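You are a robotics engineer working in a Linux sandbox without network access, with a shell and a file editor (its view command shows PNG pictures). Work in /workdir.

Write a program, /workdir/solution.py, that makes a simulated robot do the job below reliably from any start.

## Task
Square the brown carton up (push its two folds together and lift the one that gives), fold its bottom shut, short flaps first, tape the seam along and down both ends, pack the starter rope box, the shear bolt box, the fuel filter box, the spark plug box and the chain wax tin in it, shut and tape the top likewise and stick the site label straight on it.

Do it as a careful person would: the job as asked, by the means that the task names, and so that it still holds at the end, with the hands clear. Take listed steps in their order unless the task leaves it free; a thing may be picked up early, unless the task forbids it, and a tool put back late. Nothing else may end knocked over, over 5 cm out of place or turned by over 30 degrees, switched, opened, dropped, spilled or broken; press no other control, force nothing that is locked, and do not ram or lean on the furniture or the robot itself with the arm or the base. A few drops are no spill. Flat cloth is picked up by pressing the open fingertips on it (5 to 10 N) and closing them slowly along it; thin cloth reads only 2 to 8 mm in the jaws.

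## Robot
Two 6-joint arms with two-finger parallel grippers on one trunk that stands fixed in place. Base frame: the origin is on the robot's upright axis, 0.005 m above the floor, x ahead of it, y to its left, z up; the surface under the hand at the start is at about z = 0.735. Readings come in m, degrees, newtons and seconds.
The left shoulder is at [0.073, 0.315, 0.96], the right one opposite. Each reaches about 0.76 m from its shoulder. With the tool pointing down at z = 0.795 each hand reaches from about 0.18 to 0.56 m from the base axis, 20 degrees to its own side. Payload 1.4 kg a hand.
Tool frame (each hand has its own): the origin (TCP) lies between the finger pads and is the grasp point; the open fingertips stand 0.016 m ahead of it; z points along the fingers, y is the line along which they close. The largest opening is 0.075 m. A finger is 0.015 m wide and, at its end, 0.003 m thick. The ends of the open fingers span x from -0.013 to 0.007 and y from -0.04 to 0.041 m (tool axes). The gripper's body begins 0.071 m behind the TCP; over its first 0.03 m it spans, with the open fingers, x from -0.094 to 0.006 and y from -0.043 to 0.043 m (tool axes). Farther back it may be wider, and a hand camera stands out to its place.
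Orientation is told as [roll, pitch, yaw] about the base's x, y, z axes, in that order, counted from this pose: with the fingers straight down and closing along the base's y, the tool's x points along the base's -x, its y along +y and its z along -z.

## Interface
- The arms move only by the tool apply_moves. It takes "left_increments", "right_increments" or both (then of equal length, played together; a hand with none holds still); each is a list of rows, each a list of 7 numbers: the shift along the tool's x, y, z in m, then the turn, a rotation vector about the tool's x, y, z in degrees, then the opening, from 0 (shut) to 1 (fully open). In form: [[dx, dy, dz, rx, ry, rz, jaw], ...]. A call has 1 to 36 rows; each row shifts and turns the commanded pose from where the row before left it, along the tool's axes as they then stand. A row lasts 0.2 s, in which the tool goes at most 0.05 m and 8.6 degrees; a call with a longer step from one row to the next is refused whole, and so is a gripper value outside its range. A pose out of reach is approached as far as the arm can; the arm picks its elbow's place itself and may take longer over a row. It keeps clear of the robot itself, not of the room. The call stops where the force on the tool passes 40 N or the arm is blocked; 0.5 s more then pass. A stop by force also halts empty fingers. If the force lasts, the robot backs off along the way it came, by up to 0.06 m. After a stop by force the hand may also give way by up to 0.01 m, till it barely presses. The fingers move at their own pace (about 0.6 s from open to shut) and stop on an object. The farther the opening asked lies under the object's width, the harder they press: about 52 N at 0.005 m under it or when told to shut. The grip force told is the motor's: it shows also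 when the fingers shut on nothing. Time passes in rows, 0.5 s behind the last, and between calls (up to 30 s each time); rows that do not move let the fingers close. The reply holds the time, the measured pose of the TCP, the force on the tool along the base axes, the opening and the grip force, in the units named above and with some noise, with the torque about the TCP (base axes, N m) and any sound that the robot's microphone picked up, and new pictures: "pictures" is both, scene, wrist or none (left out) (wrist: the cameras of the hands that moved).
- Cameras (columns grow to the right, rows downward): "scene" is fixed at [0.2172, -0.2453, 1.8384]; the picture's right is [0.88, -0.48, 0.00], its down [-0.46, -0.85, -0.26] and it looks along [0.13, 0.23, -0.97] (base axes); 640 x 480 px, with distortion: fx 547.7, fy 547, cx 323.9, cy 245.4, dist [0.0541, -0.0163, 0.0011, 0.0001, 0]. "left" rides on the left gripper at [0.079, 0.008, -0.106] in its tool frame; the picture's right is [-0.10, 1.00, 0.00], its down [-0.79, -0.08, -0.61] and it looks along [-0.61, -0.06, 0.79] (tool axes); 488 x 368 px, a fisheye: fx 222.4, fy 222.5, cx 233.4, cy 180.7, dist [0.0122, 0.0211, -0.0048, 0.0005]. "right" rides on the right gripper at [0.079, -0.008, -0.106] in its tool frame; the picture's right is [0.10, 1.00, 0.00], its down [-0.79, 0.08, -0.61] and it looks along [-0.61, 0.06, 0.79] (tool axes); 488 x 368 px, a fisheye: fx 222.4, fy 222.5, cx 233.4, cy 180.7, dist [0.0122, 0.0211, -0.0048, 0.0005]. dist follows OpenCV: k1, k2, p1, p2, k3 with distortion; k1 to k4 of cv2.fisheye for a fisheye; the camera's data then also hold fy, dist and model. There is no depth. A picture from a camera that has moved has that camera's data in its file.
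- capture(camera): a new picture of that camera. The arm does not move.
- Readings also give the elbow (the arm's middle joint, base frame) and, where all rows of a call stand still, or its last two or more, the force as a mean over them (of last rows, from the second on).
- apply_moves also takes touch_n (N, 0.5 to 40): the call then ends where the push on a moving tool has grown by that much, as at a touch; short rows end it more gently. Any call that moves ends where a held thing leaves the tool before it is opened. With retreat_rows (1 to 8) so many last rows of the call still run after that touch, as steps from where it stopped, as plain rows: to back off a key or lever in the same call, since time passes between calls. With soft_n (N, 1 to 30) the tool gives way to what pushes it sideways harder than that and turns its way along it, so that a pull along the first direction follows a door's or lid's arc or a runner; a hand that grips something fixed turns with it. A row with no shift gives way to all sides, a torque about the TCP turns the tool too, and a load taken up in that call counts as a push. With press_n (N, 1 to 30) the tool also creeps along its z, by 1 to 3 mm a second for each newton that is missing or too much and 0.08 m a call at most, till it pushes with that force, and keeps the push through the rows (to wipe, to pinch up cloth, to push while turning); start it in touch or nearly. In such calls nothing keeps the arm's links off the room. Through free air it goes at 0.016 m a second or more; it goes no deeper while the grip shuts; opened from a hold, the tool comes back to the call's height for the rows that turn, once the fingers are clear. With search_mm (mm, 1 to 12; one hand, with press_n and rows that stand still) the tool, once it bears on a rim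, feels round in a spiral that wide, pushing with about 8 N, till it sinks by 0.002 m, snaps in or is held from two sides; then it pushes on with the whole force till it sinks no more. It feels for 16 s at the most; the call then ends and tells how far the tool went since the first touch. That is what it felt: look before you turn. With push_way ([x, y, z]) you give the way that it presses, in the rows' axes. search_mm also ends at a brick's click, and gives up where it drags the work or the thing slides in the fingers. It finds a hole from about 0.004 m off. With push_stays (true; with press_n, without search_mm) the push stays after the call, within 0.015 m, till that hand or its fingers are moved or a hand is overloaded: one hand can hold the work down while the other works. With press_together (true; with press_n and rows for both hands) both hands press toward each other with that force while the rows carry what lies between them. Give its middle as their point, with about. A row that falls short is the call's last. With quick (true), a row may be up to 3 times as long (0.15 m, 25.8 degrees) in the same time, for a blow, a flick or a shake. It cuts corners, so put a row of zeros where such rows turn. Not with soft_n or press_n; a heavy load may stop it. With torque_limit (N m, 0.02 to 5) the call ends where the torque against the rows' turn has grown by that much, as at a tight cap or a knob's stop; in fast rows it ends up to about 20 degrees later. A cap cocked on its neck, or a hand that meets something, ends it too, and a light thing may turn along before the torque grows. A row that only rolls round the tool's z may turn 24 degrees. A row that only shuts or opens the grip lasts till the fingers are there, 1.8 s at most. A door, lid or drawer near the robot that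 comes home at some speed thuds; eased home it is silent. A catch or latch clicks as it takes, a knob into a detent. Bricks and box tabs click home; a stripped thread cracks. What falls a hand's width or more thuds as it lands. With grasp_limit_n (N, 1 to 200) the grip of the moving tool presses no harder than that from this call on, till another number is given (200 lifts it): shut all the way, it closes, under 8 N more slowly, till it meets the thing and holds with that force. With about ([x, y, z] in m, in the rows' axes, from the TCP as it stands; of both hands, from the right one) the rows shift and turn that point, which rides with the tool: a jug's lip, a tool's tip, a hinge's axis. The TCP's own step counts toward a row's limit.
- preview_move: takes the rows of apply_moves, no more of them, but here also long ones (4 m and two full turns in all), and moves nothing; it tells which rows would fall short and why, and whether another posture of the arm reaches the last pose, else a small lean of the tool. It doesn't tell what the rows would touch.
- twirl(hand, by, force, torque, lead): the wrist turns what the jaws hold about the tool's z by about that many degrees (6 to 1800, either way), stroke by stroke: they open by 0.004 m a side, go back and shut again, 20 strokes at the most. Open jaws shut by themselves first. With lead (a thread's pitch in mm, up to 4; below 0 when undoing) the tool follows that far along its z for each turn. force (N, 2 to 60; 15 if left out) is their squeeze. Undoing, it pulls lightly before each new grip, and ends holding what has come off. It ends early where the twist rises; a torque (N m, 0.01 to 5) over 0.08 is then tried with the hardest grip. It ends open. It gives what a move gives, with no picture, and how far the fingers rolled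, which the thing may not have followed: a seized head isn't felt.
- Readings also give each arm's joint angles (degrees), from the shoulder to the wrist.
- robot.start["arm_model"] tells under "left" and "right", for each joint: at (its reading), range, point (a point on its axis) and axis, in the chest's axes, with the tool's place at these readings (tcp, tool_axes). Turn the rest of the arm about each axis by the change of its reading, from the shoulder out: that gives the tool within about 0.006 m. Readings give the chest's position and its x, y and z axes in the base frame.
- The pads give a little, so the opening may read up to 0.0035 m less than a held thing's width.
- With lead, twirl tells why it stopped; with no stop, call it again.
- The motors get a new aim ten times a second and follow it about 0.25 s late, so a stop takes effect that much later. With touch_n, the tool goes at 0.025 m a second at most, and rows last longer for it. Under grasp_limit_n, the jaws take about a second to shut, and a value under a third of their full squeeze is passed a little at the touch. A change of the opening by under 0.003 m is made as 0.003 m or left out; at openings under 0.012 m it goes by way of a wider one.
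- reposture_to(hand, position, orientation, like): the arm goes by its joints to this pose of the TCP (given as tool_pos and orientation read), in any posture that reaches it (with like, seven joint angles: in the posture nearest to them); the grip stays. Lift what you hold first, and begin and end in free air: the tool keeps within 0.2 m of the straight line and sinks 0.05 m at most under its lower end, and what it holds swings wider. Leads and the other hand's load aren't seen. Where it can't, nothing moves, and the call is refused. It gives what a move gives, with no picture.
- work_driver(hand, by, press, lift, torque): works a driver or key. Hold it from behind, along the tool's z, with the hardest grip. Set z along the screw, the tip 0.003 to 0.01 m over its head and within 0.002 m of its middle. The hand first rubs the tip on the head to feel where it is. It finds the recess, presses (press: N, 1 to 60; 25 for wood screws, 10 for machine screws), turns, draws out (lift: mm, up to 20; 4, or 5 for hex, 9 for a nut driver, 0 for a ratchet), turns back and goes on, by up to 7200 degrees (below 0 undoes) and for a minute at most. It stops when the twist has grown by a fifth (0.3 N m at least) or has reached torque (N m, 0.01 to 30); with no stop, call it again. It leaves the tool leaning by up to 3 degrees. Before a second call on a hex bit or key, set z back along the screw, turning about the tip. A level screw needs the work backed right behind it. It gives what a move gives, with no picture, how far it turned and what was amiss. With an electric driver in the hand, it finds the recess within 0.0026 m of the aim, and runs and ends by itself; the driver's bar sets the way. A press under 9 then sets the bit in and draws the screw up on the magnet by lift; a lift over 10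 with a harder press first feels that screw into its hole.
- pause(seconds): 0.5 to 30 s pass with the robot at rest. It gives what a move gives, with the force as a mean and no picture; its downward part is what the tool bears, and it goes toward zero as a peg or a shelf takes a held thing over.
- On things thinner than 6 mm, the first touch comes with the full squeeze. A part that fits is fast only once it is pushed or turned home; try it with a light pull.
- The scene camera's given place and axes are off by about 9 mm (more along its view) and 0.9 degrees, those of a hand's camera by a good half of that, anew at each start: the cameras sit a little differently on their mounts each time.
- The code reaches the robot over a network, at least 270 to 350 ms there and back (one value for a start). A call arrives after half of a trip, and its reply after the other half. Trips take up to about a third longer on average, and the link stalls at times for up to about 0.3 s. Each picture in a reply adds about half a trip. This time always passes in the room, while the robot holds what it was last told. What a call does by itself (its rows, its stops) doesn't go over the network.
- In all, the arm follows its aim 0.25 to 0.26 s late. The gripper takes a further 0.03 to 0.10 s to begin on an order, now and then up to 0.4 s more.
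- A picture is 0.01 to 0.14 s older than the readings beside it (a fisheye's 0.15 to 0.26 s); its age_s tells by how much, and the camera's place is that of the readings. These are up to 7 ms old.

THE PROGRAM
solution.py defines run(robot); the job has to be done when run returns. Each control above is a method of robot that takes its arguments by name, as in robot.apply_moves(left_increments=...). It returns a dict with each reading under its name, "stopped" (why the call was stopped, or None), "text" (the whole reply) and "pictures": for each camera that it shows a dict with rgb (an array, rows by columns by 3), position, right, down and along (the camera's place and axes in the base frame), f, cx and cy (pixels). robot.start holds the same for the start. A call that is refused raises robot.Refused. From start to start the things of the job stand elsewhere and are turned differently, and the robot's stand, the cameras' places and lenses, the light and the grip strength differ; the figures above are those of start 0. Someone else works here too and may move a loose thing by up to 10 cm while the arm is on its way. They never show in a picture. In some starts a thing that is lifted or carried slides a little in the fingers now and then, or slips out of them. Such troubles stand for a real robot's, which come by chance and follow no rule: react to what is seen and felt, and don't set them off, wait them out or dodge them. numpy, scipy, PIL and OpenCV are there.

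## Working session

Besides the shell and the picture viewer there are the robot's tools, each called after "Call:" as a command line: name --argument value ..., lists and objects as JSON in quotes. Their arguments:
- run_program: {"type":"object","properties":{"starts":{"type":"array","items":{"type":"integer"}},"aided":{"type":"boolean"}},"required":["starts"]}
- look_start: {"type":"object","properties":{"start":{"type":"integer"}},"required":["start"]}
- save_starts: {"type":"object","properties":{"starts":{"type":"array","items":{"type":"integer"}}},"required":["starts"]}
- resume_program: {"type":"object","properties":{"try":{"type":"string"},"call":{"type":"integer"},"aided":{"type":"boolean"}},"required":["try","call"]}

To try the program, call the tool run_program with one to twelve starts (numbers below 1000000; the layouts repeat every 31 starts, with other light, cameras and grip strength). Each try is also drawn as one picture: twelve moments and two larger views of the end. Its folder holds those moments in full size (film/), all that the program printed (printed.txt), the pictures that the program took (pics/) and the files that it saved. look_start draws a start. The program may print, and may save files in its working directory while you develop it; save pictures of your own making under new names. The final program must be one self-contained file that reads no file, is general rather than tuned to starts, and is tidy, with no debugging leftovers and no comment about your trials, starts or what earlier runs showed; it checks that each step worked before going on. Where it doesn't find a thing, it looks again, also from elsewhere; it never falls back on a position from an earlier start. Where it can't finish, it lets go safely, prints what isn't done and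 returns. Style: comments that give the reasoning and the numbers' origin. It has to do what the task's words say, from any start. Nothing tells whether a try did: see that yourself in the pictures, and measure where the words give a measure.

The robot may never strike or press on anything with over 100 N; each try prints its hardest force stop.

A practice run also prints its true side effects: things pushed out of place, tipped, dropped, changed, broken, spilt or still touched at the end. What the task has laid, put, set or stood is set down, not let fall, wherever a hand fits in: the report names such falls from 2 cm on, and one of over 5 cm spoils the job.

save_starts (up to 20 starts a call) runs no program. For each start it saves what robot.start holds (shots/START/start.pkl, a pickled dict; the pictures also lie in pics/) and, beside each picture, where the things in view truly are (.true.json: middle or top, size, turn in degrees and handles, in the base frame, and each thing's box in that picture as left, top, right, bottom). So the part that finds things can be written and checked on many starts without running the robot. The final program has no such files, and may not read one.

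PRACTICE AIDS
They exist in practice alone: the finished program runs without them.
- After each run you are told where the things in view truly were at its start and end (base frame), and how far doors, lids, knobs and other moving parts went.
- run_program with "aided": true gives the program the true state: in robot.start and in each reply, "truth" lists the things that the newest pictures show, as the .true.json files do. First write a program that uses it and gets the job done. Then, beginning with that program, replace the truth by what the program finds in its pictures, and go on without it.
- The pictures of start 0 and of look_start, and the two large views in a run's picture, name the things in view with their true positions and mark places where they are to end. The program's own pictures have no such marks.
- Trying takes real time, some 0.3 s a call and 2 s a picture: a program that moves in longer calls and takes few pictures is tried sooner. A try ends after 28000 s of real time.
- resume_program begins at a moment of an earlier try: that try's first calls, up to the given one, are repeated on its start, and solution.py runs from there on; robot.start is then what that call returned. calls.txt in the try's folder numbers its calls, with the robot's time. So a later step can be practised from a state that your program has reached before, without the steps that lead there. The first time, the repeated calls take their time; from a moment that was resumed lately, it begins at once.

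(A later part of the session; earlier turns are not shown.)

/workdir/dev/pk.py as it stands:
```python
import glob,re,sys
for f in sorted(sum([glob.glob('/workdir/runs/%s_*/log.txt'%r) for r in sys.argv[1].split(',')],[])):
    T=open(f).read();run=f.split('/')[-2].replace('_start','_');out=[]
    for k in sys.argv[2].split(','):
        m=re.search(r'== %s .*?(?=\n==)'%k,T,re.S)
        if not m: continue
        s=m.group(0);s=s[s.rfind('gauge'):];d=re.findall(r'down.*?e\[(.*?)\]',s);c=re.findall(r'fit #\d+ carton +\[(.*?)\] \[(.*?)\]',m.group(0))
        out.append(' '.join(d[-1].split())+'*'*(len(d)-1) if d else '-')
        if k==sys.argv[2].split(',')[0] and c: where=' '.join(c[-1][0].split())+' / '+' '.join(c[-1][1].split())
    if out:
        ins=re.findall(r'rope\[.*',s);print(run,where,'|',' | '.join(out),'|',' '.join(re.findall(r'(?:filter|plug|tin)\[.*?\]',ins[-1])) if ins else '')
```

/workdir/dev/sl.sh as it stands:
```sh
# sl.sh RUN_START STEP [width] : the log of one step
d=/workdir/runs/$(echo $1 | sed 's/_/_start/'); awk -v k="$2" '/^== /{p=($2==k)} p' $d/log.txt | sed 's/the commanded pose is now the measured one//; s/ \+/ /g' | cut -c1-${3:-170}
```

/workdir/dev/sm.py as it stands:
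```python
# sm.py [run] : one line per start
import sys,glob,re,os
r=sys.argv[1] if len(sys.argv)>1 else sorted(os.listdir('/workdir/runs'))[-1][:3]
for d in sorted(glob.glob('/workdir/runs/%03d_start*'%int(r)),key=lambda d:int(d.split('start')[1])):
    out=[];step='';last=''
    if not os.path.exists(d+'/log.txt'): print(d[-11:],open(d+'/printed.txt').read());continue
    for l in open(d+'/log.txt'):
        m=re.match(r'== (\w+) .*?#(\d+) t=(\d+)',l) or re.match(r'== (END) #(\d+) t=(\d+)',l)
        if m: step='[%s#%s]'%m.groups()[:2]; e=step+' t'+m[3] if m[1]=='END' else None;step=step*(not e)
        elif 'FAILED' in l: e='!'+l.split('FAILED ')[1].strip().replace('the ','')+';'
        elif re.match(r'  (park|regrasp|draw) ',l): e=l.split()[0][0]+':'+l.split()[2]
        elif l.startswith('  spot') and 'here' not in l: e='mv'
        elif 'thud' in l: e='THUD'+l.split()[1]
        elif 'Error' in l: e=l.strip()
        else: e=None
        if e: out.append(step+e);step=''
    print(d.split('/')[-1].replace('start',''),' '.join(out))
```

Call:
run_program --starts '[119,121,123,124,125,126,128,129,130,132,133,137]' --aided true

```text
start 119: the program ran to its end; ended at 1182 s after 343 calls; force stops 0; side effects: none; picture: runs/145_start119/film.png
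truly, at the start (base frame, m): brown carton middle [0.497, 0.008, 0.742], turned -70.0 degrees; starter rope box middle [0.337, 0.183, 0.753], turned -147.0 degrees; brown carton inside top [0.456, -0.007, 0.819], turned -70.0 degrees; shear bolt box middle [0.427, 0.394, 0.756], turned 136.0 degrees; fuel filter box middle [0.286, 0.36, 0.76], turned -176.0 degrees; spark plug box middle [0.312, 0.065, 0.754], turned 103.0 degrees; chain wax tin middle [0.608, -0.568, 0.758], turned -179.0 degrees; site label middle [0.465, 0.257, 0.816], turned -105.0 degrees; label feeder middle [0.49, 0.25, 0.778], turned -105.0 degrees; brown carton left bottom flap middle [0.406, 0.012, 0.749], turned to 0.0 degrees (shut 90.0, open 0.0); brown carton back bottom flap middle [0.466, -0.163, 0.751], turned to 0.0 degrees (shut 90.0, open 0.0); brown carton front bottom flap middle [0.414, -0.022, 0.742], turned to 0.0 degrees (shut 90.0, open 0.0); brown carton left wall middle [0.485, 0.041, 0.749], turned to 2.0 degrees (shut 90.0, open 0.0); brown carton left top flap middle [0.565, 0.071, 0.749], turned to 0.0 degrees (shut 90.0, open 0.0); brown carton back wall middle [0.55, -0.132, 0.751], turned to 178.0 degrees (shut 90.0, open 0.0); brown carton front top flap middle [0.581, 0.039, 0.742], turned to 0.0 degrees (shut 90.0, open 0.0)
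truly, at the end (base frame, m): brown carton middle [0.459, -0.044, 0.793], turned 2.0 degrees; site label middle [0.454, -0.091, 0.846], turned -87.0 degrees; red tape gun middle [0.554, -0.379, 0.77], turned 0.0 degrees
truly, parts that move: brown carton left bottom flap turns from 90 (shut) to 0 (open) degrees: 0 at the start, 0 to 162.7 on the way, 89.7 at the end; brown carton back bottom flap turns from 90 (shut) to 0 (open) degrees: 0 at the start, -5.7 to 90.6 on the way, 90 at the end; brown carton front bottom flap turns from 90 (shut) to 0 (open) degrees: 0 at the start, -1.5 to 90.5 on the way, 90 at the end; brown carton left wall turns from 90 (shut) to 0 (open) degrees: 2 at the start, 2 to 135 on the way, 91.8 at the end; brown carton left top flap turns from 90 (shut) to 0 (open) degrees: 0 at the start, -1.5 to 158.5 on the way, 94.4 at the end; brown carton back wall turns from 90 (shut) to 0 (open) degrees: 178 at the start, 45 to 178 on the way, 88.2 at the end; brown carton front top flap turns from 90 (shut) to 0 (open) degrees: 0 at the start, -1.1 to 90.7 on the way, 90.6 at the end; brown carton right bottom flap turns from 90 (shut) to 0 (open) degrees: -0 at the start, -0 to 158 on the way, 89.7 at the end
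Once more, since a flap did not give.

start 121: the program ran to its end; ended at 771 s after 219 calls; force stops 0; side effects: none; picture: runs/145_start121/film.png
truly, at the start (base frame, m): brown carton middle [0.412, 0.14, 0.737], turned -54.0 degrees; starter rope box middle [0.528, 0.552, 0.747], turned 134.0 degrees; brown carton inside top [0.376, 0.114, 0.814], turned -54.0 degrees; shear bolt box middle [0.381, 0.544, 0.75], turned -89.0 degrees; fuel filter box middle [0.373, 0.354, 0.754], turned -62.0 degrees; spark plug box middle [0.281, 0.342, 0.748], turned 90.0 degrees; chain wax tin middle [0.511, -0.364, 0.753], turned -34.0 degrees; site label middle [0.499, 0.384, 0.81], turned -76.0 degrees; red tape gun middle [0.523, -0.17, 0.764], turned 8.0 degrees; brown carton right bottom flap middle [0.453, -0.059, 0.74], turned to -0.0 degrees (shut 90.0, open 0.0); brown carton back bottom flap middle [0.429, -0.033, 0.746], turned to 0.0 degrees (shut 90.0, open 0.0)
truly, at the end (base frame, m): brown carton middle [0.286, 0.109, 0.849], turned 147.0 degrees; starter rope box middle [0.528, 0.552, 0.747], turned 134.0 degrees; brown carton inside top [0.375, 0.105, 0.852], turned 147.0 degrees; shear bolt box middle [0.381, 0.544, 0.75], turned -89.0 degrees; fuel filter box middle [0.286, 0.443, 0.754], turned 177.0 degrees; spark plug box middle [0.281, 0.342, 0.748], turned 90.0 degrees; chain wax tin middle [0.511, -0.364, 0.753], turned -34.0 degrees; site label middle [0.499, 0.384, 0.81], turned -76.0 degrees; brown carton front bottom flap middle [0.346, 0.13, 0.85], turned to 90.3 degrees (shut 90.0, open 0.0); brown carton right bottom flap middle [0.371, 0.107, 0.922], turned to 92.3 degrees (shut 90.0, open 0.0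); brown carton right wall middle [0.347, 0.069, 0.961], turned to 92.3 degrees (shut 90.0, open 0.0); brown carton back bottom flap middle [0.411, 0.088, 0.847], turned to 90.4 degrees (shut 90.0, open 0.0); brown carton back top flap middle [0.367, -0.049, 0.849], turned to 0.9 degrees (shut 90.0, open 0.0); brown carton front top flap middle [0.239, 0.034, 0.849], turned to 0.7 degrees (shut 90.0, open 0.0); label feeder middle [0.525, 0.39, 0.773], turned -76.0 degrees; brown carton right top flap middle [0.302, 0.0, 0.973], turned to -18.6 degrees (shut 90.0, open 0.0)
truly, parts that move: brown carton right bottom flap turns from 90 (shut) to 0 (open) degrees: -0 at the start, -0.6 to 158.4 on the way, 92.3 at the end; brown carton back bottom flap turns from 90 (shut) to 0 (open) degrees: 0 at the start, -6.9 to 90.5 on the way, 90.4 at the end; brown carton left top flap turns from 90 (shut) to 0 (open) degrees: 0 at the start, 0 to 1.3 on the way, 1.1 at the end; brown carton left wall turns from 90 (shut) to 0 (open) degrees: 2 at the start, 2 to 135 on the way, 92.3 at the end; brown carton front top flap turns from 90 (shut) to 0 (open) degrees: 0 at the start, 0 to 2.6 on the way, 0.7 at the end; brown carton left bottom flap turns from 90 (shut) to 0 (open) degrees: 0 at the start, 0 to 163.4 on the way, 95.6 at the end; brown carton front bottom flap turns from 90 (shut) to 0 (open) degrees: 0 at the start, -1.5 to 90.5 on the way, 90.3 at the end; brown carton back wall turns from 90 (shut) to 0 (open) degrees: 178 at the start, 45 to 178 on the way, 87.7 at the end
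Once more, since the right arm finds no free way.
Once more, since the right arm finds no free way.
Once more, since the right arm finds no free way.
While tipping the carton, a move ended early (stopped in row 6 (right hand): the held thing left the tool; the commanded pose is now the measured one).
Once more, since the carton is nowhere to be seen.
FAIL 'lost'

start 123: the program ran to its end; ended at 208 s after 66 calls; force stops 0; side effects: none; picture: runs/145_start123/film.png
truly, at the start (base frame, m): starter rope box middle [0.28, 0.57, 0.755], turned 121.0 degrees; brown carton inside top [0.447, 0.193, 0.821], turned -71.0 degrees; shear bolt box middle [0.253, 0.462, 0.758], turned -169.0 degrees; fuel filter box middle [0.361, 0.361, 0.762], turned 102.0 degrees; spark plug box middle [0.279, 0.34, 0.756], turned -83.0 degrees; chain wax tin middle [0.538, -0.328, 0.76], turned -2.0 degrees; site label middle [0.476, 0.44, 0.818], turned -60.0 degrees; brown carton back bottom flap middle [0.455, 0.037, 0.754], turned to 0.0 degrees (shut 90.0, open 0.0); brown carton front bottom flap middle [0.405, 0.179, 0.744], turned to 0.0 degrees (shut 90.0, open 0.0); brown carton left bottom flap middle [0.397, 0.213, 0.751], turned to 0.0 degrees (shut 90.0, open 0.0); brown carton back wall middle [0.539, 0.067, 0.754], turned to 178.0 degrees (shut 90.0, open 0.0); brown carton left wall middle [0.477, 0.241, 0.751], turned to 2.0 degrees (shut 90.0, open 0.0); red tape gun middle [0.54, -0.2, 0.772], turned 6.0 degrees; brown carton back top flap middle [0.623, 0.096, 0.754], turned to 0.0 degrees (shut 90.0, open 0.0); label feeder middle [0.498, 0.453, 0.78], turned -60.0 degrees; brown carton front top flap middle [0.573, 0.238, 0.744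], turned to 0.0 degrees (shut 90.0, open 0.0)
truly, at the end (base frame, m): brown carton middle [0.309, 0.096, 0.869], turned -90.0 degrees; starter rope box middle [0.28, 0.57, 0.755], turned 121.0 degrees; brown carton inside top [0.386, 0.096, 0.914], turned -90.0 degrees; shear bolt box middle [0.253, 0.462, 0.758], turned -169.0 degrees; fuel filter box middle [0.394, 0.548, 0.762], turned -108.0 degrees; spark plug box middle [0.279, 0.34, 0.756], turned -83.0 degrees; chain wax tin middle [0.538, -0.328, 0.76], turned -2.0 degrees; site label middle [0.476, 0.44, 0.818], turned -60.0 degrees; brown carton right bottom flap middle [0.384, -0.029, 0.954], turned to -0.7 degrees (shut 90.0, open 0.0); brown carton front bottom flap middle [0.31, 0.096, 0.958], turned to 1.2 degrees (shut 90.0, open 0.0); brown carton left bottom flap middle [0.385, 0.195, 0.954], turned to 0.7 degrees (shut 90.0, open 0.0); brown carton right wall middle [0.385, -0.028, 0.869], turned to 80.3 degrees (shut 90.0, open 0.0); brown carton left wall middle [0.385, 0.196, 0.869], turned to 80.3 degrees (shut 90.0, open 0.0); brown carton back bottom flap middle [0.46, 0.071, 0.958], turned to 1.2 degrees (shut 90.0, open 0.0); brown carton right top flap middle [0.385, -0.028, 0.784], turned to -0.0 degrees (shut 90.0, open 0.0); brown carton back wall middle [0.461, 0.071, 0.869], turned to 99.7 degrees (shut 90.0, open 0.0)
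truly, parts that move: brown carton back bottom flap turns from 90 (shut) to 0 (open) degrees: 0 at the start, -11.9 to 1.2 on the way, 1.2 at the end; brown carton front bottom flap turns from 90 (shut) to 0 (open) degrees: 0 at the start, 0 to 1.3 on the way, 1.2 at the end; brown carton left bottom flap turns from 90 (shut) to 0 (open) degrees: 0 at the start, 0 to 0.7 on the way, 0.7 at the end; brown carton back wall turns from 90 (shut) to 0 (open) degrees: 178 at the start, 45 to 178 on the way, 99.7 at the end; brown carton left wall turns from 90 (shut) to 0 (open) degrees: 2 at the start, 2 to 135 on the way, 80.3 at the end; brown carton back top flap turns from 90 (shut) to 0 (open) degrees: 0 at the start, 0 to 0 on the way, 0 at the end; brown carton front top flap turns from 90 (shut) to 0 (open) degrees: 0 at the start, 0 to 1.9 on the way, 1.9 at the end; brown carton left top flap turns from 90 (shut) to 0 (open) degrees: 0 at the start, 0 to 0.2 on the way, 0.2 at the end
Once more, since the carton did not tip over.
Once more, since there is no room to square the carton up.
Once more, since there is no room to square the carton up.
Once more, since there is no room to square the carton up.
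Once more, since there is no room to square the carton up.
FAIL there is no room to square the carton up

start 124: the program ran to its end; ended at 1126 s after 337 calls; force stops 0; side effects: none; picture: runs/145_start124/film.png
truly, at the start (base frame, m): starter rope box middle [0.285, 0.084, 0.758], turned 69.0 degrees; brown carton inside top [0.428, 0.096, 0.824], turned -97.0 degrees; shear bolt box middle [0.244, 0.434, 0.761], turned -151.0 degrees; fuel filter box middle [0.38, 0.435, 0.765], turned -156.0 degrees; spark plug box middle [0.293, 0.236, 0.759], turned -94.0 degrees; chain wax tin middle [0.37, -0.466, 0.763], turned -73.0 degrees; site label middle [0.487, 0.297, 0.821], turned -84.0 degrees; brown carton back bottom flap middle [0.366, -0.048, 0.757], turned to 0.0 degrees (shut 90.0, open 0.0); brown carton right bottom flap middle [0.366, -0.083, 0.75], turned to -0.0 degrees (shut 90.0, open 0.0); brown carton front bottom flap middle [0.384, 0.101, 0.748], turned to 0.0 degrees (shut 90.0, open 0.0); brown carton left bottom flap middle [0.392, 0.135, 0.754], turned to 0.0 degrees (shut 90.0, open 0.0); brown carton back wall middle [0.455, -0.058, 0.757], turned to 178.0 degrees (shut 90.0, open 0.0); brown carton right wall middle [0.45, -0.093, 0.75], turned to 2.0 degrees (shut 90.0, open 0.0); brown carton left wall middle [0.476, 0.125, 0.754], turned to 2.0 degrees (shut 90.0, open 0.0); brown carton back top flap middle [0.543, -0.069, 0.757], turned to 0.0 degrees (shut 90.0, open 0.0); brown carton right top flap middle [0.535, -0.103, 0.75], turned to -0.0 degrees (shut 90.0, open 0.0)
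truly, at the end (base frame, m): brown carton middle [0.418, 0.028, 0.798], turned 21.0 degrees; site label middle [0.467, -0.002, 0.851], turned -69.0 degrees; label feeder middle [0.513, 0.3, 0.783], turned -84.0 degrees; red tape gun middle [0.458, -0.294, 0.775], turned 12.0 degrees
truly, parts that move: brown carton back bottom flap turns from 90 (shut) to 0 (open) degrees: 0 at the start, -6.7 to 90.7 on the way, 90 at the end; brown carton right bottom flap turns from 90 (shut) to 0 (open) degrees: -0 at the start, -0 to 159.1 on the way, 90.9 at the end; brown carton front bottom flap turns from 90 (shut) to 0 (open) degrees: 0 at the start, -1.5 to 90.8 on the way, 90 at the end; brown carton left bottom flap turns from 90 (shut) to 0 (open) degrees: 0 at the start, 0 to 161.2 on the way, 89.7 at the end; brown carton back wall turns from 90 (shut) to 0 (open) degrees: 178 at the start, 45 to 178 on the way, 89.4 at the end; brown carton right wall turns from 90 (shut) to 0 (open) degrees: 2 at the start, 2 to 135 on the way, 90.6 at the end; brown carton left wall turns from 90 (shut) to 0 (open) degrees: 2 at the start, 2 to 135 on the way, 90.6 at the end; brown carton back top flap turns from 90 (shut) to 0 (open) degrees: 0 at the start, 0 to 90.7 on the way, 90.6 at the end

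start 125: the program ran to its end; ended at 1202 s after 356 calls; force stops 0; side effects: none; picture: runs/145_start125/film.png
truly, at the start (base frame, m): starter rope box middle [0.394, 0.244, 0.743], turned -130.0 degrees; brown carton inside top [0.464, 0.071, 0.81], turned -92.0 degrees; shear bolt box middle [0.343, 0.379, 0.746], turned 73.0 degrees; fuel filter box middle [0.689, 0.197, 0.75], turned -79.0 degrees; spark plug box middle [0.552, 0.461, 0.744], turned 71.0 degrees; chain wax tin middle [0.535, -0.483, 0.749], turned -80.0 degrees; site label middle [0.581, 0.305, 0.806], turned -88.0 degrees; brown carton right bottom flap middle [0.418, -0.113, 0.735], turned to -0.0 degrees (shut 90.0, open 0.0); brown carton back bottom flap middle [0.416, -0.077, 0.742], turned to 0.0 degrees (shut 90.0, open 0.0); red tape gun middle [0.642, -0.277, 0.76], turned 16.0 degrees
truly, at the end (base frame, m): brown carton middle [0.513, -0.158, 0.784], turned -170.0 degrees; site label middle [0.496, -0.05, 0.836], turned -80.0 degrees
truly, parts that move: brown carton right bottom flap turns from 90 (shut) to 0 (open) degrees: -0 at the start, -0 to 164.8 on the way, 89.7 at the end; brown carton back bottom flap turns from 90 (shut) to 0 (open) degrees: 0 at the start, -4.8 to 90.7 on the way, 90 at the end; brown carton left bottom flap turns from 90 (shut) to 0 (open) degrees: 0 at the start, 0 to 159.7 on the way, 89.7 at the end; brown carton left wall turns from 90 (shut) to 0 (open) degrees: 2 at the start, 2 to 135 on the way, 90.6 at the end; brown carton front bottom flap turns from 90 (shut) to 0 (open) degrees: 0 at the start, -1.5 to 90.8 on the way, 90 at the end; brown carton back wall turns from 90 (shut) to 0 (open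) degrees: 178 at the start, 45 to 178 on the way, 89.4 at the end; brown carton right top flap turns from 90 (shut) to 0 (open) degrees: -0 at the start, -5.9 to 164.2 on the way, 98.1 at the end; brown carton right wall turns from 90 (shut) to 0 (open) degrees: 2 at the start, 2 to 135 on the way, 90.6 at the end

start 126: the program ran to its end; ended at 1274 s after 366 calls; force stops 0; side effects: none; picture: runs/145_start126/film.png
truly, at the start (base frame, m): brown carton middle [0.492, 0.213, 0.749], turned -80.0 degrees; starter rope box middle [0.385, 0.595, 0.759], turned 160.0 degrees; brown carton inside top [0.448, 0.205, 0.825], turned -80.0 degrees; shear bolt box middle [0.306, 0.441, 0.762], turned -8.0 degrees; fuel filter box middle [0.44, 0.369, 0.766], turned -143.0 degrees; spark plug box middle [0.3, 0.588, 0.76], turned -82.0 degrees; chain wax tin middle [0.453, -0.314, 0.764], turned 81.0 degrees; site label middle [0.558, 0.443, 0.822], turned -80.0 degrees; brown carton back bottom flap middle [0.431, 0.05, 0.758], turned to 0.0 degrees (shut 90.0, open 0.0); brown carton left bottom flap middle [0.403, 0.232, 0.755], turned to 0.0 degrees (shut 90.0, open 0.0); brown carton front bottom flap middle [0.405, 0.197, 0.749], turned to 0.0 degrees (shut 90.0, open 0.0); brown carton left wall middle [0.486, 0.247, 0.755], turned to 2.0 degrees (shut 90.0, open 0.0); brown carton back wall middle [0.519, 0.065, 0.758], turned to 178.0 degrees (shut 90.0, open 0.0); label feeder middle [0.583, 0.448, 0.784], turned -80.0 degrees; brown carton left top flap middle [0.57, 0.262, 0.755], turned to 0.0 degrees (shut 90.0, open 0.0); brown carton front top flap middle [0.58, 0.228, 0.749], turned to 0.0 degrees (shut 90.0, open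 0.0)
truly, at the end (base frame, m): site label middle [0.459, 0.016, 0.852], turned -76.0 degrees; label feeder middle [0.583, 0.448, 0.784], turned -80.0 degrees
truly, parts that move: brown carton back bottom flap turns from 90 (shut) to 0 (open) degrees: 0 at the start, -8 to 90.5 on the way, 90 at the end; brown carton left bottom flap turns from 90 (shut) to 0 (open) degrees: 0 at the start, 0 to 157.9 on the way, 89.7 at the end; brown carton front bottom flap turns from 90 (shut) to 0 (open) degrees: 0 at the start, -1 to 90.5 on the way, 90 at the end; brown carton left wall turns from 90 (shut) to 0 (open) degrees: 2 at the start, 2 to 135 on the way, 92.3 at the end; brown carton back wall turns from 90 (shut) to 0 (open) degrees: 178 at the start, 45 to 178 on the way, 87.7 at the end; brown carton left top flap turns from 90 (shut) to 0 (open) degrees: 0 at the start, 0 to 152.9 on the way, 91.2 at the end; brown carton front top flap turns from 90 (shut) to 0 (open) degrees: 0 at the start, -1 to 90.5 on the way, 90.4 at the end; brown carton right bottom flap turns from 90 (shut) to 0 (open) degrees: -0 at the start, -0 to 161.1 on the way, 89.7 at the end
Once more, since the left arm finds no free way.
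Once more, since the grasp missed the fuel filter box.
Once more, since the fuel filter box is not where the hands expect it.

start 128: the program ran to its end; ended at 1166 s after 340 calls; force stops 0; side effects: none; picture: runs/145_start128/film.png
truly, at the start (base frame, m): starter rope box middle [0.534, 0.338, 0.743], turned 88.0 degrees; brown carton inside top [0.347, -0.001, 0.81], turned -109.0 degrees; shear bolt box middle [0.333, 0.441, 0.746], turned 163.0 degrees; fuel filter box middle [0.401, 0.171, 0.75], turned 179.0 degrees; spark plug box middle [0.4, 0.297, 0.744], turned 26.0 degrees; chain wax tin middle [0.383, -0.511, 0.749], turned -23.0 degrees; site label middle [0.534, 0.197, 0.807], turned -83.0 degrees; red tape gun middle [0.451, -0.324, 0.76], turned -2.0 degrees; brown carton left bottom flap middle [0.319, 0.045, 0.74], turned to 0.0 degrees (shut 90.0, open 0.0); brown carton right top flap middle [0.41, -0.218, 0.736], turned to -0.0 degrees (shut 90.0, open 0.0); label feeder middle [0.56, 0.2, 0.769], turned -83.0 degrees; brown carton front bottom flap middle [0.305, 0.013, 0.733], turned to 0.0 degrees (shut 90.0, open 0.0); brown carton left wall middle [0.4, 0.018, 0.74], turned to 2.0 degrees (shut 90.0, open 0.0); brown carton right wall middle [0.33, -0.191, 0.736], turned to 2.0 degrees (shut 90.0, open 0.0); brown carton back top flap middle [0.425, -0.186, 0.742], turned to 0.0 degrees (shut 90.0, open 0.0); brown carton back wall middle [0.341, -0.157, 0.742], turned to 178.0 degrees (shut 90.0, open 0.0)
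truly, at the end (base frame, m): brown carton middle [0.414, 0.027, 0.784], turned 20.0 degrees; site label middle [0.463, -0.004, 0.836], turned -70.0 degrees; red tape gun middle [0.451, -0.325, 0.76], turned -2.0 degrees
truly, parts that move: brown carton left bottom flap turns from 90 (shut) to 0 (open) degrees: 0 at the start, 0 to 162.4 on the way, 89.7 at the end; brown carton right top flap turns from 90 (shut) to 0 (open) degrees: -0 at the start, -6.8 to 158.5 on the way, 94.7 at the end; brown carton front bottom flap turns from 90 (shut) to 0 (open) degrees: 0 at the start, -1.5 to 90.7 on the way, 90 at the end; brown carton left wall turns from 90 (shut) to 0 (open) degrees: 2 at the start, 2 to 135 on the way, 90.9 at the end; brown carton right wall turns from 90 (shut) to 0 (open) degrees: 2 at the start, 2 to 135 on the way, 90.9 at the end; brown carton back top flap turns from 90 (shut) to 0 (open) degrees: 0 at the start, -1 to 90.7 on the way, 90.5 at the end; brown carton back wall turns from 90 (shut) to 0 (open) degrees: 178 at the start, 45 to 178 on the way, 89.1 at the end; brown carton right bottom flap turns from 90 (shut) to 0 (open) degrees: -0 at the start, -0 to 160.6 on the way, 89.7 at the end
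Once more, since a move ended early (stopped in row 1 (right hand): the held thing left the tool; the commanded pose is now the measured one).

start 129: the program ran to its end; ended at 1268 s after 362 calls; force stops 0; side effects: none; picture: runs/145_start129/film.png
truly, at the start (base frame, m): brown carton middle [0.436, 0.207, 0.749], turned -62.0 degrees; starter rope box middle [0.511, 0.591, 0.76], turned -161.0 degrees; brown carton inside top [0.397, 0.187, 0.826], turned -62.0 degrees; shear bolt box middle [0.299, 0.491, 0.763], turned 176.0 degrees; fuel filter box middle [0.42, 0.428, 0.767], turned -29.0 degrees; spark plug box middle [0.319, 0.376, 0.761], turned -142.0 degrees; chain wax tin middle [0.66, -0.261, 0.765], turned 1.0 degrees; site label middle [0.542, 0.478, 0.823], turned -94.0 degrees; brown carton back bottom flap middle [0.427, 0.033, 0.759], turned to 0.0 degrees (shut 90.0, open 0.0); brown carton front bottom flap middle [0.358, 0.166, 0.749], turned to 0.0 degrees (shut 90.0, open 0.0); brown carton left bottom flap middle [0.345, 0.199, 0.756], turned to 0.0 degrees (shut 90.0, open 0.0); brown carton back wall middle [0.506, 0.075, 0.759], turned to 178.0 degrees (shut 90.0, open 0.0); brown carton left wall middle [0.42, 0.238, 0.756], turned to 2.0 degrees (shut 90.0, open 0.0); brown carton back top flap middle [0.585, 0.116, 0.759], turned to 0.0 degrees (shut 90.0, open 0.0); brown carton front top flap middle [0.515, 0.249, 0.749], turned to 0.0 degrees (shut 90.0, open 0.0); brown carton left top flap middle [0.495, 0.278, 0.756], turned to 0.0 degrees (shut 90.0, open 0.0)
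truly, at the end (base frame, m): brown carton middle [0.476, -0.04, 0.8], turned -154.0 degrees; site label middle [0.429, 0.056, 0.852], turned -64.0 degrees
truly, parts that move: brown carton back bottom flap turns from 90 (shut) to 0 (open) degrees: 0 at the start, -5.2 to 90.9 on the way, 90 at the end; brown carton front bottom flap turns from 90 (shut) to 0 (open) degrees: 0 at the start, -1.5 to 90.7 on the way, 90 at the end; brown carton left bottom flap turns from 90 (shut) to 0 (open) degrees: 0 at the start, 0 to 163.5 on the way, 89.7 at the end; brown carton back wall turns from 90 (shut) to 0 (open) degrees: 178 at the start, 45 to 178 on the way, 89.5 at the end; brown carton left wall turns from 90 (shut) to 0 (open) degrees: 2 at the start, 2 to 135 on the way, 90.5 at the end; brown carton back top flap turns from 90 (shut) to 0 (open) degrees: 0 at the start, -0.5 to 90.8 on the way, 90.7 at the end; brown carton front top flap turns from 90 (shut) to 0 (open) degrees: 0 at the start, -1.3 to 90.7 on the way, 90.6 at the end; brown carton left top flap turns from 90 (shut) to 0 (open) degrees: 0 at the start, -6.8 to 163.4 on the way, 97.6 at the end
Once more, since the grasp missed the starter rope box.
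Once more, since the starter rope box is not where the hands expect it.

start 130: the program ran to its end; ended at 1239 s after 367 calls; force stops 0; side effects: none; picture: runs/145_start130/film.png
truly, at the start (base frame, m): brown carton middle [0.339, -0.128, 0.751], turned -89.0 degrees; starter rope box middle [0.447, 0.28, 0.761], turned 78.0 degrees; brown carton inside top [0.294, -0.128, 0.828], turned -89.0 degrees; shear bolt box middle [0.419, 0.166, 0.764], turned -9.0 degrees; fuel filter box middle [0.389, 0.079, 0.768], turned -55.0 degrees; spark plug box middle [0.301, 0.1, 0.762], turned -90.0 degrees; chain wax tin middle [0.166, -0.647, 0.767], turned -74.0 degrees; site label middle [0.542, -0.002, 0.825], turned -105.0 degrees; brown carton back wall middle [0.341, -0.277, 0.76], turned to 178.0 degrees (shut 90.0, open 0.0); brown carton left wall middle [0.339, -0.092, 0.758], turned to 2.0 degrees (shut 90.0, open 0.0); brown carton back bottom flap middle [0.252, -0.278, 0.76], turned to 0.0 degrees (shut 90.0, open 0.0); brown carton back top flap middle [0.429, -0.276, 0.76], turned to 0.0 degrees (shut 90.0, open 0.0); brown carton front bottom flap middle [0.25, -0.129, 0.751], turned to 0.0 degrees (shut 90.0, open 0.0); brown carton front top flap middle [0.428, -0.127, 0.751], turned to 0.0 degrees (shut 90.0, open 0.0); brown carton left bottom flap middle [0.254, -0.093, 0.758], turned to 0.0 degrees (shut 90.0, open 0.0); brown carton left top flap middle [0.423, -0.092, 0.758], turned to 0.0 degrees (shut 90.0, open 0.0)
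truly, at the end (base frame, m): brown carton middle [0.464, -0.116, 0.802], turned 1.0 degrees; site label middle [0.483, -0.164, 0.854], turned -90.0 degrees; red tape gun middle [0.3, -0.52, 0.778], turned -6.0 degrees; brown carton back wall middle [0.461, -0.27, 0.802], turned to 87.7 degrees (shut 90.0, open 0.0); brown carton back top flap middle [0.461, -0.231, 0.852], turned to 90.3 degrees (shut 90.0, open 0.0)
truly, parts that move: brown carton back wall turns from 90 (shut) to 0 (open) degrees: 178 at the start, 45 to 178 on the way, 87.7 at the end; brown carton left wall turns from 90 (shut) to 0 (open) degrees: 2 at the start, 2 to 135 on the way, 92.3 at the end; brown carton back bottom flap turns from 90 (shut) to 0 (open) degrees: 0 at the start, -2.9 to 90.5 on the way, 90 at the end; brown carton back top flap turns from 90 (shut) to 0 (open) degrees: 0 at the start, -1.1 to 90.4 on the way, 90.3 at the end; brown carton front bottom flap turns from 90 (shut) to 0 (open) degrees: 0 at the start, -1.5 to 90.5 on the way, 90 at the end; brown carton front top flap turns from 90 (shut) to 0 (open) degrees: 0 at the start, -0.1 to 90.5 on the way, 90.4 at the end; brown carton left bottom flap turns from 90 (shut) to 0 (open) degrees: 0 at the start, 0 to 159.5 on the way, 89.7 at the end; brown carton left top flap turns from 90 (shut) to 0 (open) degrees: 0 at the start, -1.4 to 156.1 on the way, 92.9 at the end
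Once more, since there is no room to tip the carton.
Once more, since the grasp missed the spark plug box.
Once more, since the spark plug box is not where the hands expect it.

start 132: the program ran to its end; ended at 887 s after 275 calls; force stops 0; side effects: sp plug was dropped, not set down; spark plug box was let fall 6 cm into its place; picture: runs/145_start132/film.png
truly, at the start (base frame, m): brown carton middle [0.477, -0.003, 0.736], turned -114.0 degrees; starter rope box middle [0.444, 0.215, 0.746], turned 88.0 degrees; brown carton inside top [0.436, 0.014, 0.813], turned -114.0 degrees; shear bolt box middle [0.32, 0.206, 0.749], turned 39.0 degrees; fuel filter box middle [0.397, 0.314, 0.753], turned -21.0 degrees; spark plug box middle [0.322, 0.073, 0.747], turned -94.0 degrees; chain wax tin middle [0.414, -0.569, 0.752], turned -140.0 degrees; site label middle [0.584, 0.201, 0.809], turned -77.0 degrees; brown carton back bottom flap middle [0.335, -0.105, 0.745], turned to 0.0 degrees (shut 90.0, open 0.0); brown carton right bottom flap middle [0.325, -0.139, 0.739], turned to -0.0 degrees (shut 90.0, open 0.0); brown carton back wall middle [0.417, -0.141, 0.745], turned to 178.0 degrees (shut 90.0, open 0.0); brown carton front bottom flap middle [0.395, 0.032, 0.736], turned to 0.0 degrees (shut 90.0, open 0.0); brown carton back top flap middle [0.498, -0.176, 0.745], turned to 0.0 degrees (shut 90.0, open 0.0); brown carton left bottom flap middle [0.413, 0.063, 0.742], turned to 0.0 degrees (shut 90.0, open 0.0); brown carton left wall middle [0.491, 0.029, 0.742], turned to 2.0 degrees (shut 90.0, open 0.0); red tape gun middle [0.392, -0.367, 0.763], turned -5.0 degrees
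truly, at the end (base frame, m): brown carton middle [0.273, -0.023, 0.787], turned 83.0 degrees; starter rope box middle [0.389, -0.044, 0.752], turned 83.0 degrees; brown carton inside top [0.349, -0.032, 0.742], turned 83.0 degrees; shear bolt box middle [0.386, -0.04, 0.779], turned -103.0 degrees; fuel filter box middle [0.299, -0.05, 0.76], turned -96.0 degrees; spark plug box middle [0.545, 0.223, 0.823], turned 16.0 degrees; chain wax tin middle [0.414, -0.569, 0.752], turned -140.0 degrees; site label middle [0.584, 0.201, 0.809], turned -77.0 degrees; brown carton left top flap middle [0.335, -0.144, 0.872], turned to 0.8 degrees (shut 90.0, open 0.0); red tape gun middle [0.403, -0.351, 0.763], turned -5.0 degrees; brown carton left wall middle [0.335, -0.144, 0.787], turned to 90.9 degrees (shut 90.0, open 0.0); brown carton right top flap middle [0.362, 0.078, 0.872], turned to 0.2 degrees (shut 90.0, open 0.0); brown carton front top flap middle [0.272, -0.023, 0.875], turned to -0.1 degrees (shut 90.0, open 0.0); brown carton left bottom flap middle [0.341, -0.106, 0.74], turned to 90.1 degrees (shut 90.0, open 0.0); brown carton right wall middle [0.362, 0.078, 0.787], turned to 90.9 degrees (shut 90.0, open 0.0); brown carton back top flap middle [0.426, -0.044, 0.875], turned to -1.3 degrees (shut 90.0, open 0.0)
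truly, parts that move: brown carton back bottom flap turns from 90 (shut) to 0 (open) degrees: 0 at the start, -4.2 to 90.7 on the way, 90.4 at the end; brown carton right bottom flap turns from 90 (shut) to 0 (open) degrees: -0 at the start, -0 to 158.9 on the way, 92.4 at the end; brown carton back wall turns from 90 (shut) to 0 (open) degrees: 178 at the start, 45 to 178 on the way, 89.1 at the end; brown carton front bottom flap turns from 90 (shut) to 0 (open) degrees: 0 at the start, -1.5 to 90.7 on the way, 90.4 at the end; brown carton back top flap turns from 90 (shut) to 0 (open) degrees: 0 at the start, -1.3 to 1.2 on the way, -1.3 at the end; brown carton left bottom flap turns from 90 (shut) to 0 (open) degrees: 0 at the start, 0 to 161.4 on the way, 90.1 at the end; brown carton left wall turns from 90 (shut) to 0 (open) degrees: 2 at the start, 2 to 135 on the way, 90.9 at the end; brown carton right wall turns from 90 (shut) to 0 (open) degrees: 2 at the start, 2 to 135 on the way, 90.9 at the end
Once more, since the tape has not run from end to end in one piece.
FAIL the spark plug box is nowhere to be seen

start 133: the program ran to its end; ended at 182 s after 58 calls; force stops 1, the hardest at 40 N; side effects: none; picture: runs/145_start133/film.png
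truly, at the start (base frame, m): brown carton middle [0.425, -0.078, 0.746], turned -67.0 degrees; starter rope box middle [0.667, 0.333, 0.757], turned -86.0 degrees; brown carton inside top [0.384, -0.096, 0.823], turned -67.0 degrees; shear bolt box middle [0.435, 0.279, 0.76], turned -81.0 degrees; fuel filter box middle [0.534, 0.159, 0.764], turned 98.0 degrees; spark plug box middle [0.409, 0.148, 0.758], turned -103.0 degrees; chain wax tin middle [0.571, -0.555, 0.762], turned 37.0 degrees; site label middle [0.642, 0.148, 0.82], turned -95.0 degrees; brown carton left bottom flap middle [0.333, -0.079, 0.753], turned to 0.0 degrees (shut 90.0, open 0.0); brown carton front bottom flap middle [0.344, -0.113, 0.746], turned to 0.0 degrees (shut 90.0, open 0.0); brown carton left wall middle [0.412, -0.046, 0.753], turned to 2.0 degrees (shut 90.0, open 0.0); brown carton back bottom flap middle [0.403, -0.251, 0.755], turned to 0.0 degrees (shut 90.0, open 0.0); brown carton back wall middle [0.484, -0.216, 0.755], turned to 178.0 degrees (shut 90.0, open 0.0); brown carton left top flap middle [0.49, -0.012, 0.753], turned to 0.0 degrees (shut 90.0, open 0.0); brown carton front top flap middle [0.507, -0.043, 0.746], turned to 0.0 degrees (shut 90.0, open 0.0); brown carton back top flap middle [0.566, -0.181, 0.755], turned to 0.0 degrees (shut 90.0, open 0.0)
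truly, at the end (base frame, m): brown carton middle [0.436, -0.098, 0.746], turned -80.0 degrees; starter rope box middle [0.667, 0.333, 0.757], turned -86.0 degrees; shear bolt box middle [0.435, 0.279, 0.76], turned -81.0 degrees; fuel filter box middle [0.534, 0.159, 0.764], turned 98.0 degrees; spark plug box middle [0.409, 0.148, 0.758], turned -103.0 degrees; chain wax tin middle [0.571, -0.555, 0.762], turned 37.0 degrees; site label middle [0.642, 0.148, 0.82], turned -95.0 degrees; brown carton back top flap middle [0.525, -0.09, 0.9], turned to 0.0 degrees (shut 90.0, open 0.0); brown carton back wall middle [0.437, -0.105, 0.9], turned to 93.0 degrees (shut 90.0, open 0.0); brown carton left top flap middle [0.501, 0.023, 0.823], turned to 0.2 degrees (shut 90.0, open 0.0); brown carton back bottom flap middle [0.35, -0.121, 0.9], turned to 0.1 degrees (shut 90.0, open 0.0); brown carton left wall middle [0.417, 0.009, 0.823], turned to 87.0 degrees (shut 90.0, open 0.0); brown carton right bottom flap middle [0.372, -0.227, 0.823], turned to -1.1 degrees (shut 90.0, open 0.0); brown carton right wall middle [0.456, -0.212, 0.823], turned to 87.0 degrees (shut 90.0, open 0.0); brown carton left bottom flap middle [0.334, -0.007, 0.823], turned to 0.8 degrees (shut 90.0, open 0.0); brown carton right top flap middle [0.539, -0.197, 0.823], turned to -0.1 degrees (shut 90.0, open 0.0)
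truly, parts that move: brown carton left bottom flap turns from 90 (shut) to 0 (open) degrees: 0 at the start, 0 to 0.9 on the way, 0.8 at the end; brown carton front bottom flap turns from 90 (shut) to 0 (open) degrees: 0 at the start, 0 to 1.3 on the way, 1.3 at the end; brown carton left wall turns from 90 (shut) to 0 (open) degrees: 2 at the start, 2 to 135 on the way, 87 at the end; brown carton back bottom flap turns from 90 (shut) to 0 (open) degrees: 0 at the start, 0 to 0.1 on the way, 0.1 at the end; brown carton back wall turns from 90 (shut) to 0 (open) degrees: 178 at the start, 45 to 178 on the way, 93 at the end; brown carton left top flap turns from 90 (shut) to 0 (open) degrees: 0 at the start, 0 to 0.2 on the way, 0.2 at the end; brown carton front top flap turns from 90 (shut) to 0 (open) degrees: 0 at the start, 0 to 1.1 on the way, 1.1 at the end; brown carton back top flap turns from 90 (shut) to 0 (open) degrees: 0 at the start, 0 to 0 on the way, 0 at the end
Once more, since there is no room to tip the carton.
Once more, since there is no room to square the carton up.
Once more, since there is no room to square the carton up.
Once more, since there is no room to square the carton up.
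Once more, since there is no room to square the carton up.
FAIL there is no room to square the carton up

start 137: the program ran to its end; ended at 1297 s after 388 calls; force stops 0; side effects: none; picture: runs/145_start137/film.png
truly, at the start (base frame, m): brown carton middle [0.48, -0.114, 0.751], turned -84.0 degrees; starter rope box middle [0.614, 0.073, 0.761], turned 46.0 degrees; brown carton inside top [0.436, -0.118, 0.828], turned -84.0 degrees; shear bolt box middle [0.616, 0.177, 0.764], turned -107.0 degrees; fuel filter box middle [0.731, 0.265, 0.768], turned 164.0 degrees; spark plug box middle [0.484, 0.085, 0.762], turned -55.0 degrees; chain wax tin middle [0.34, -0.551, 0.767], turned -76.0 degrees; site label middle [0.742, 0.076, 0.825], turned -78.0 degrees; brown carton back bottom flap middle [0.407, -0.272, 0.76], turned to 0.0 degrees (shut 90.0, open 0.0); brown carton front bottom flap middle [0.392, -0.123, 0.751], turned to 0.0 degrees (shut 90.0, open 0.0); brown carton left bottom flap middle [0.392, -0.088, 0.758], turned to 0.0 degrees (shut 90.0, open 0.0); brown carton back wall middle [0.495, -0.263, 0.76], turned to 178.0 degrees (shut 90.0, open 0.0); brown carton left wall middle [0.477, -0.079, 0.758], turned to 2.0 degrees (shut 90.0, open 0.0); brown carton back top flap middle [0.584, -0.254, 0.76], turned to 0.0 degrees (shut 90.0, open 0.0); brown carton front top flap middle [0.568, -0.105, 0.751], turned to 0.0 degrees (shut 90.0, open 0.0); brown carton left top flap middle [0.561, -0.07, 0.758], turned to 0.0 degrees (shut 90.0, open 0.0)
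truly, at the end (base frame, m): brown carton middle [0.518, -0.227, 0.802], turned -172.0 degrees; site label middle [0.515, -0.121, 0.854], turned -83.0 degrees; red tape gun middle [0.582, -0.52, 0.778], turned -18.0 degrees
truly, parts that move: brown carton back bottom flap turns from 90 (shut) to 0 (open) degrees: 0 at the start, -6.2 to 90.5 on the way, 90 at the end; brown carton front bottom flap turns from 90 (shut) to 0 (open) degrees: 0 at the start, -1.5 to 90.5 on the way, 90 at the end; brown carton left bottom flap turns from 90 (shut) to 0 (open) degrees: 0 at the start, 0 to 157.9 on the way, 89.7 at the end; brown carton back wall turns from 90 (shut) to 0 (open) degrees: 178 at the start, 45 to 178 on the way, 87.6 at the end; brown carton left wall turns from 90 (shut) to 0 (open) degrees: 2 at the start, 2 to 135 on the way, 92.4 at the end; brown carton back top flap turns from 90 (shut) to 0 (open) degrees: 0 at the start, -0.3 to 90.4 on the way, 90.4 at the end; brown carton front top flap turns from 90 (shut) to 0 (open) degrees: 0 at the start, -0.9 to 90.4 on the way, 90.3 at the end; brown carton left top flap turns from 90 (shut) to 0 (open) degrees: 0 at the start, -1.5 to 156.2 on the way, 93.3 at the end
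Once more, since the starter rope box is not where the hands expect it.
```

```bash
cd /workdir; python3 dev/pk.py 145 10,11
```

```text
145_119 0.353 -0.023 / -85 89 5 5 -3 3 | 7 -11 4 | 1 -2 2* | filter[ 16 -54  18] plug[15 -6 12]
145_124 0.353 0.006 / -91 90 1 5 2 5 | 1 -7 2 | 2 -5 2*** | filter[  8 -55  23] plug[ 8 -8 17]
145_125 0.452 0.025 / -107 90 1 2 4 0 | 20 -10 11 | 3 2 6* | filter[ -2 -55  21] plug[ 3 -3 17]
145_126 0.446 0.052 / -106 88 2 1 4 12 | 13 -10 10 | 1 0 -2* | filter[ 11 -49  22] plug[13  1 16]
145_128 0.358 -0.022 / -91 90 1 3 0 3 | 3 -9 3 | 1 -4 3*** | filter[  7 -55  22] plug[ 8 -7 18]
145_129 0.399 0.039 / 88 90 2 2 0 0 | 9 -7 6 | 0 0 2 | filter[  1 -55  22] plug[ 3 -7 17]
145_130 0.338 -0.004 / -91 89 1 6 1 4 | 4 -8 4 | 3 0 0 | filter[ 12 -52  23] plug[ 9 -4 19]
145_132 0.336 -0.04 / -94 90 1 3 0 4 | 9 -12 8 | filter[ 24 -48  16]
145_137 0.475 0.066 / 77 88 4 10 2 1 | 20 -8 12 | 1 -1 -1* | filter[ -5 -51  22] plug[ 6 -1 14]
```

```bash
cd /workdir && python3 dev/sm.py 145 | grep -E "_121|_123|_132|_133" | cut -c1-520; sh dev/sl.sh 145_123 2 170 | head -14; sh dev/sl.sh 145_133 1 200 | tail -7;  sh dev/sl.sh 145_133 2 170 | head -10; grep -n "SQUARE_ENOUGH =\|AJAR =\|NEARLY_FLAT =" src/*
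```

```text
145_121 [1#18]p:filter p:gun [2#54]!#55 right arm finds no free way; !#59 right arm finds no free way; !#63 right arm finds no free way; [4#97]mv [7#148]!#163 a move ended early (stopped in row 6 (right hand): held thing left tool; commanded pose is now measured one); !#171 a move ended early (stopped in row 5 (right hand): held thing left tool; commanded pose is now measured one); !#191 carton is nowhere to be seen; !#218 carton is nowhere to be seen;
145_123 [1#18]p:filter [2#43]!#53 carton did not tip over; !#55 there is no room to square carton up; !#57 there is no room to square carton up; !#59 there is no room to square carton up; !#61 there is no room to square carton up; !#63 there is no room to square carton up;
145_132 [1#18]p:gun [4#78]mv [5#100]!#126 tape has not run from end to end in one piece; mv [8#182]mv p:plug [11#239]!#249 a move ended early (stopped in row 10 (left hand): held thing left tool; commanded pose is now measured one); !#274 spark plug box is nowhere to be seen;
145_133 [1#18]p:gun !#38 a move ended early (stopped in row 1 (right hand): force on tool passed its limit at 40 N (readings are from after stop); commanded pose is now measured one); [2#41]!#45 there is no room to tip carton; !#47 there is no room to square carton up; !#49 there is no room to square carton up; !#51 there is no room to square carton up; !#53 there is no room to square carton up; !#55 there is no room to square carton up;
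== 2 stand it on end #43 t=139 cpu=23
 tip [0.38 0.075] -90 ['right'] 0.015
 fit #46 carton [0.446 0.103] [-71 89 0 0 2 1] m0.89 1223 d[0 2 0] lw=87 brown=[0.449, 0.105] -70
 > astride #47 t=169 |l e[ 0 -1 1] 0d F[-1 1 -2] g0 |r e[-2 2 1] 0d F[-2 -1 1] g46 lw=87 brown=[0.449, 0.105] -70
 > pinched #49 t=174 |l e[ 0 -1 1] 0d F[ 0 1 -3] g0 |r e[ 4 5 16] 5d F[0 0 0] g3 bbf=-11 lw=88 brown=[0.449, 0.106] -70
 became 0.8844 0.9341
 fit #53 carton NO [0.429 0.103] [-89 105 1 0 2 0] m0.40 1606 d[-17 0 -19] lw=80 brown=[0.309, 0.096] -90
 fit #53 carton [ 0.597 -0.439] [-71 33 0 0 2 1] m0.93 165 d[ 151 -541 0] lw=80 brown=[0.309, 0.096] -90
 FAILED #53 the carton did not tip over
 FAILED #55 there is no room to square the carton up
 FAILED #57 there is no room to square the carton up
 FAILED #59 there is no room to square the carton up
 FAILED #61 there is no room to square the carton up
 FAILED #63 there is no room to square the carton up
 down |r e[-2 1 1] 0d F[ 0 0 -2] g21
 fit #28 tape gun [ 0.364 -0.526] [-71] m0.65 455 d[ 2 -2 0] 
 fit #30 carton [ 0.448 -0.147] [-67 1 0 0 1 -1] m0.89 924 d[-2 2 0] brown=[0.425, -0.078] -67
 !! #36 {'stopped': 'stopped in row 1 (right hand): the force on the tool passed its limit at 40 N (the readings are from after the stop); '} |l e[-1 1 -2] 0d F[-2 3 3] g0 |r e[-13 9 -7] 3d F[ 2 -3 0]
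 FAILED #38 a move ended early (stopped in row 1 (right hand): the force on the tool passed its limit at 40 N (the readings are from after the stop); )
gave True 0 |l e[-1 0 -1] 0d F[-2 1 2] g0 |r e[-5 4 0] 1d F[-2 -1 0] g69
 fit #41 carton [ 0.451 -0.159] [-67 83 0 0 0 -1] m0.99 764 d[-6 5 0] lw=87 brown=[0.455, -0.151] -67
== 2 stand it on end #41 t=125 cpu=21
 fit #43 carton [ 0.447 -0.157] [-67 86 0 0 0 -1] m0.67 790 d[-4 2 0] lw=87 brown=[0.455, -0.151] -67
 fit #45 carton NO [ 0.448 -0.084] [-113 78 0 0 0 -1] m0.08 628 d[-12 66 -5] lw=87 brown=[0.436, -0.098] -80
 fit #45 carton [ 0.427 -0.091] [ 8 67 -3 0 -1 -1] m0.77 692 d[-33 59 116] lw=87 brown=[0.436, -0.098] -80
 FAILED #45 there is no room to tip the carton
 FAILED #47 there is no room to square the carton up
 FAILED #49 there is no room to square the carton up
 FAILED #51 there is no room to square the carton up
 FAILED #53 there is no room to square the carton up
 FAILED #55 there is no room to square the carton up
src/d_shapes.py:116:AJAR = 4.5  # flat, its walls meet at 2 degrees; pictures tell that angle to about 2 degrees
src/i_squaring.py:10:NEARLY_FLAT = 18  # up to this angle the tube opens only under a hard push
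src/i_squaring.py:11:SQUARE_ENOUGH = 77  # from here the short flaps push the walls square as they go down
```

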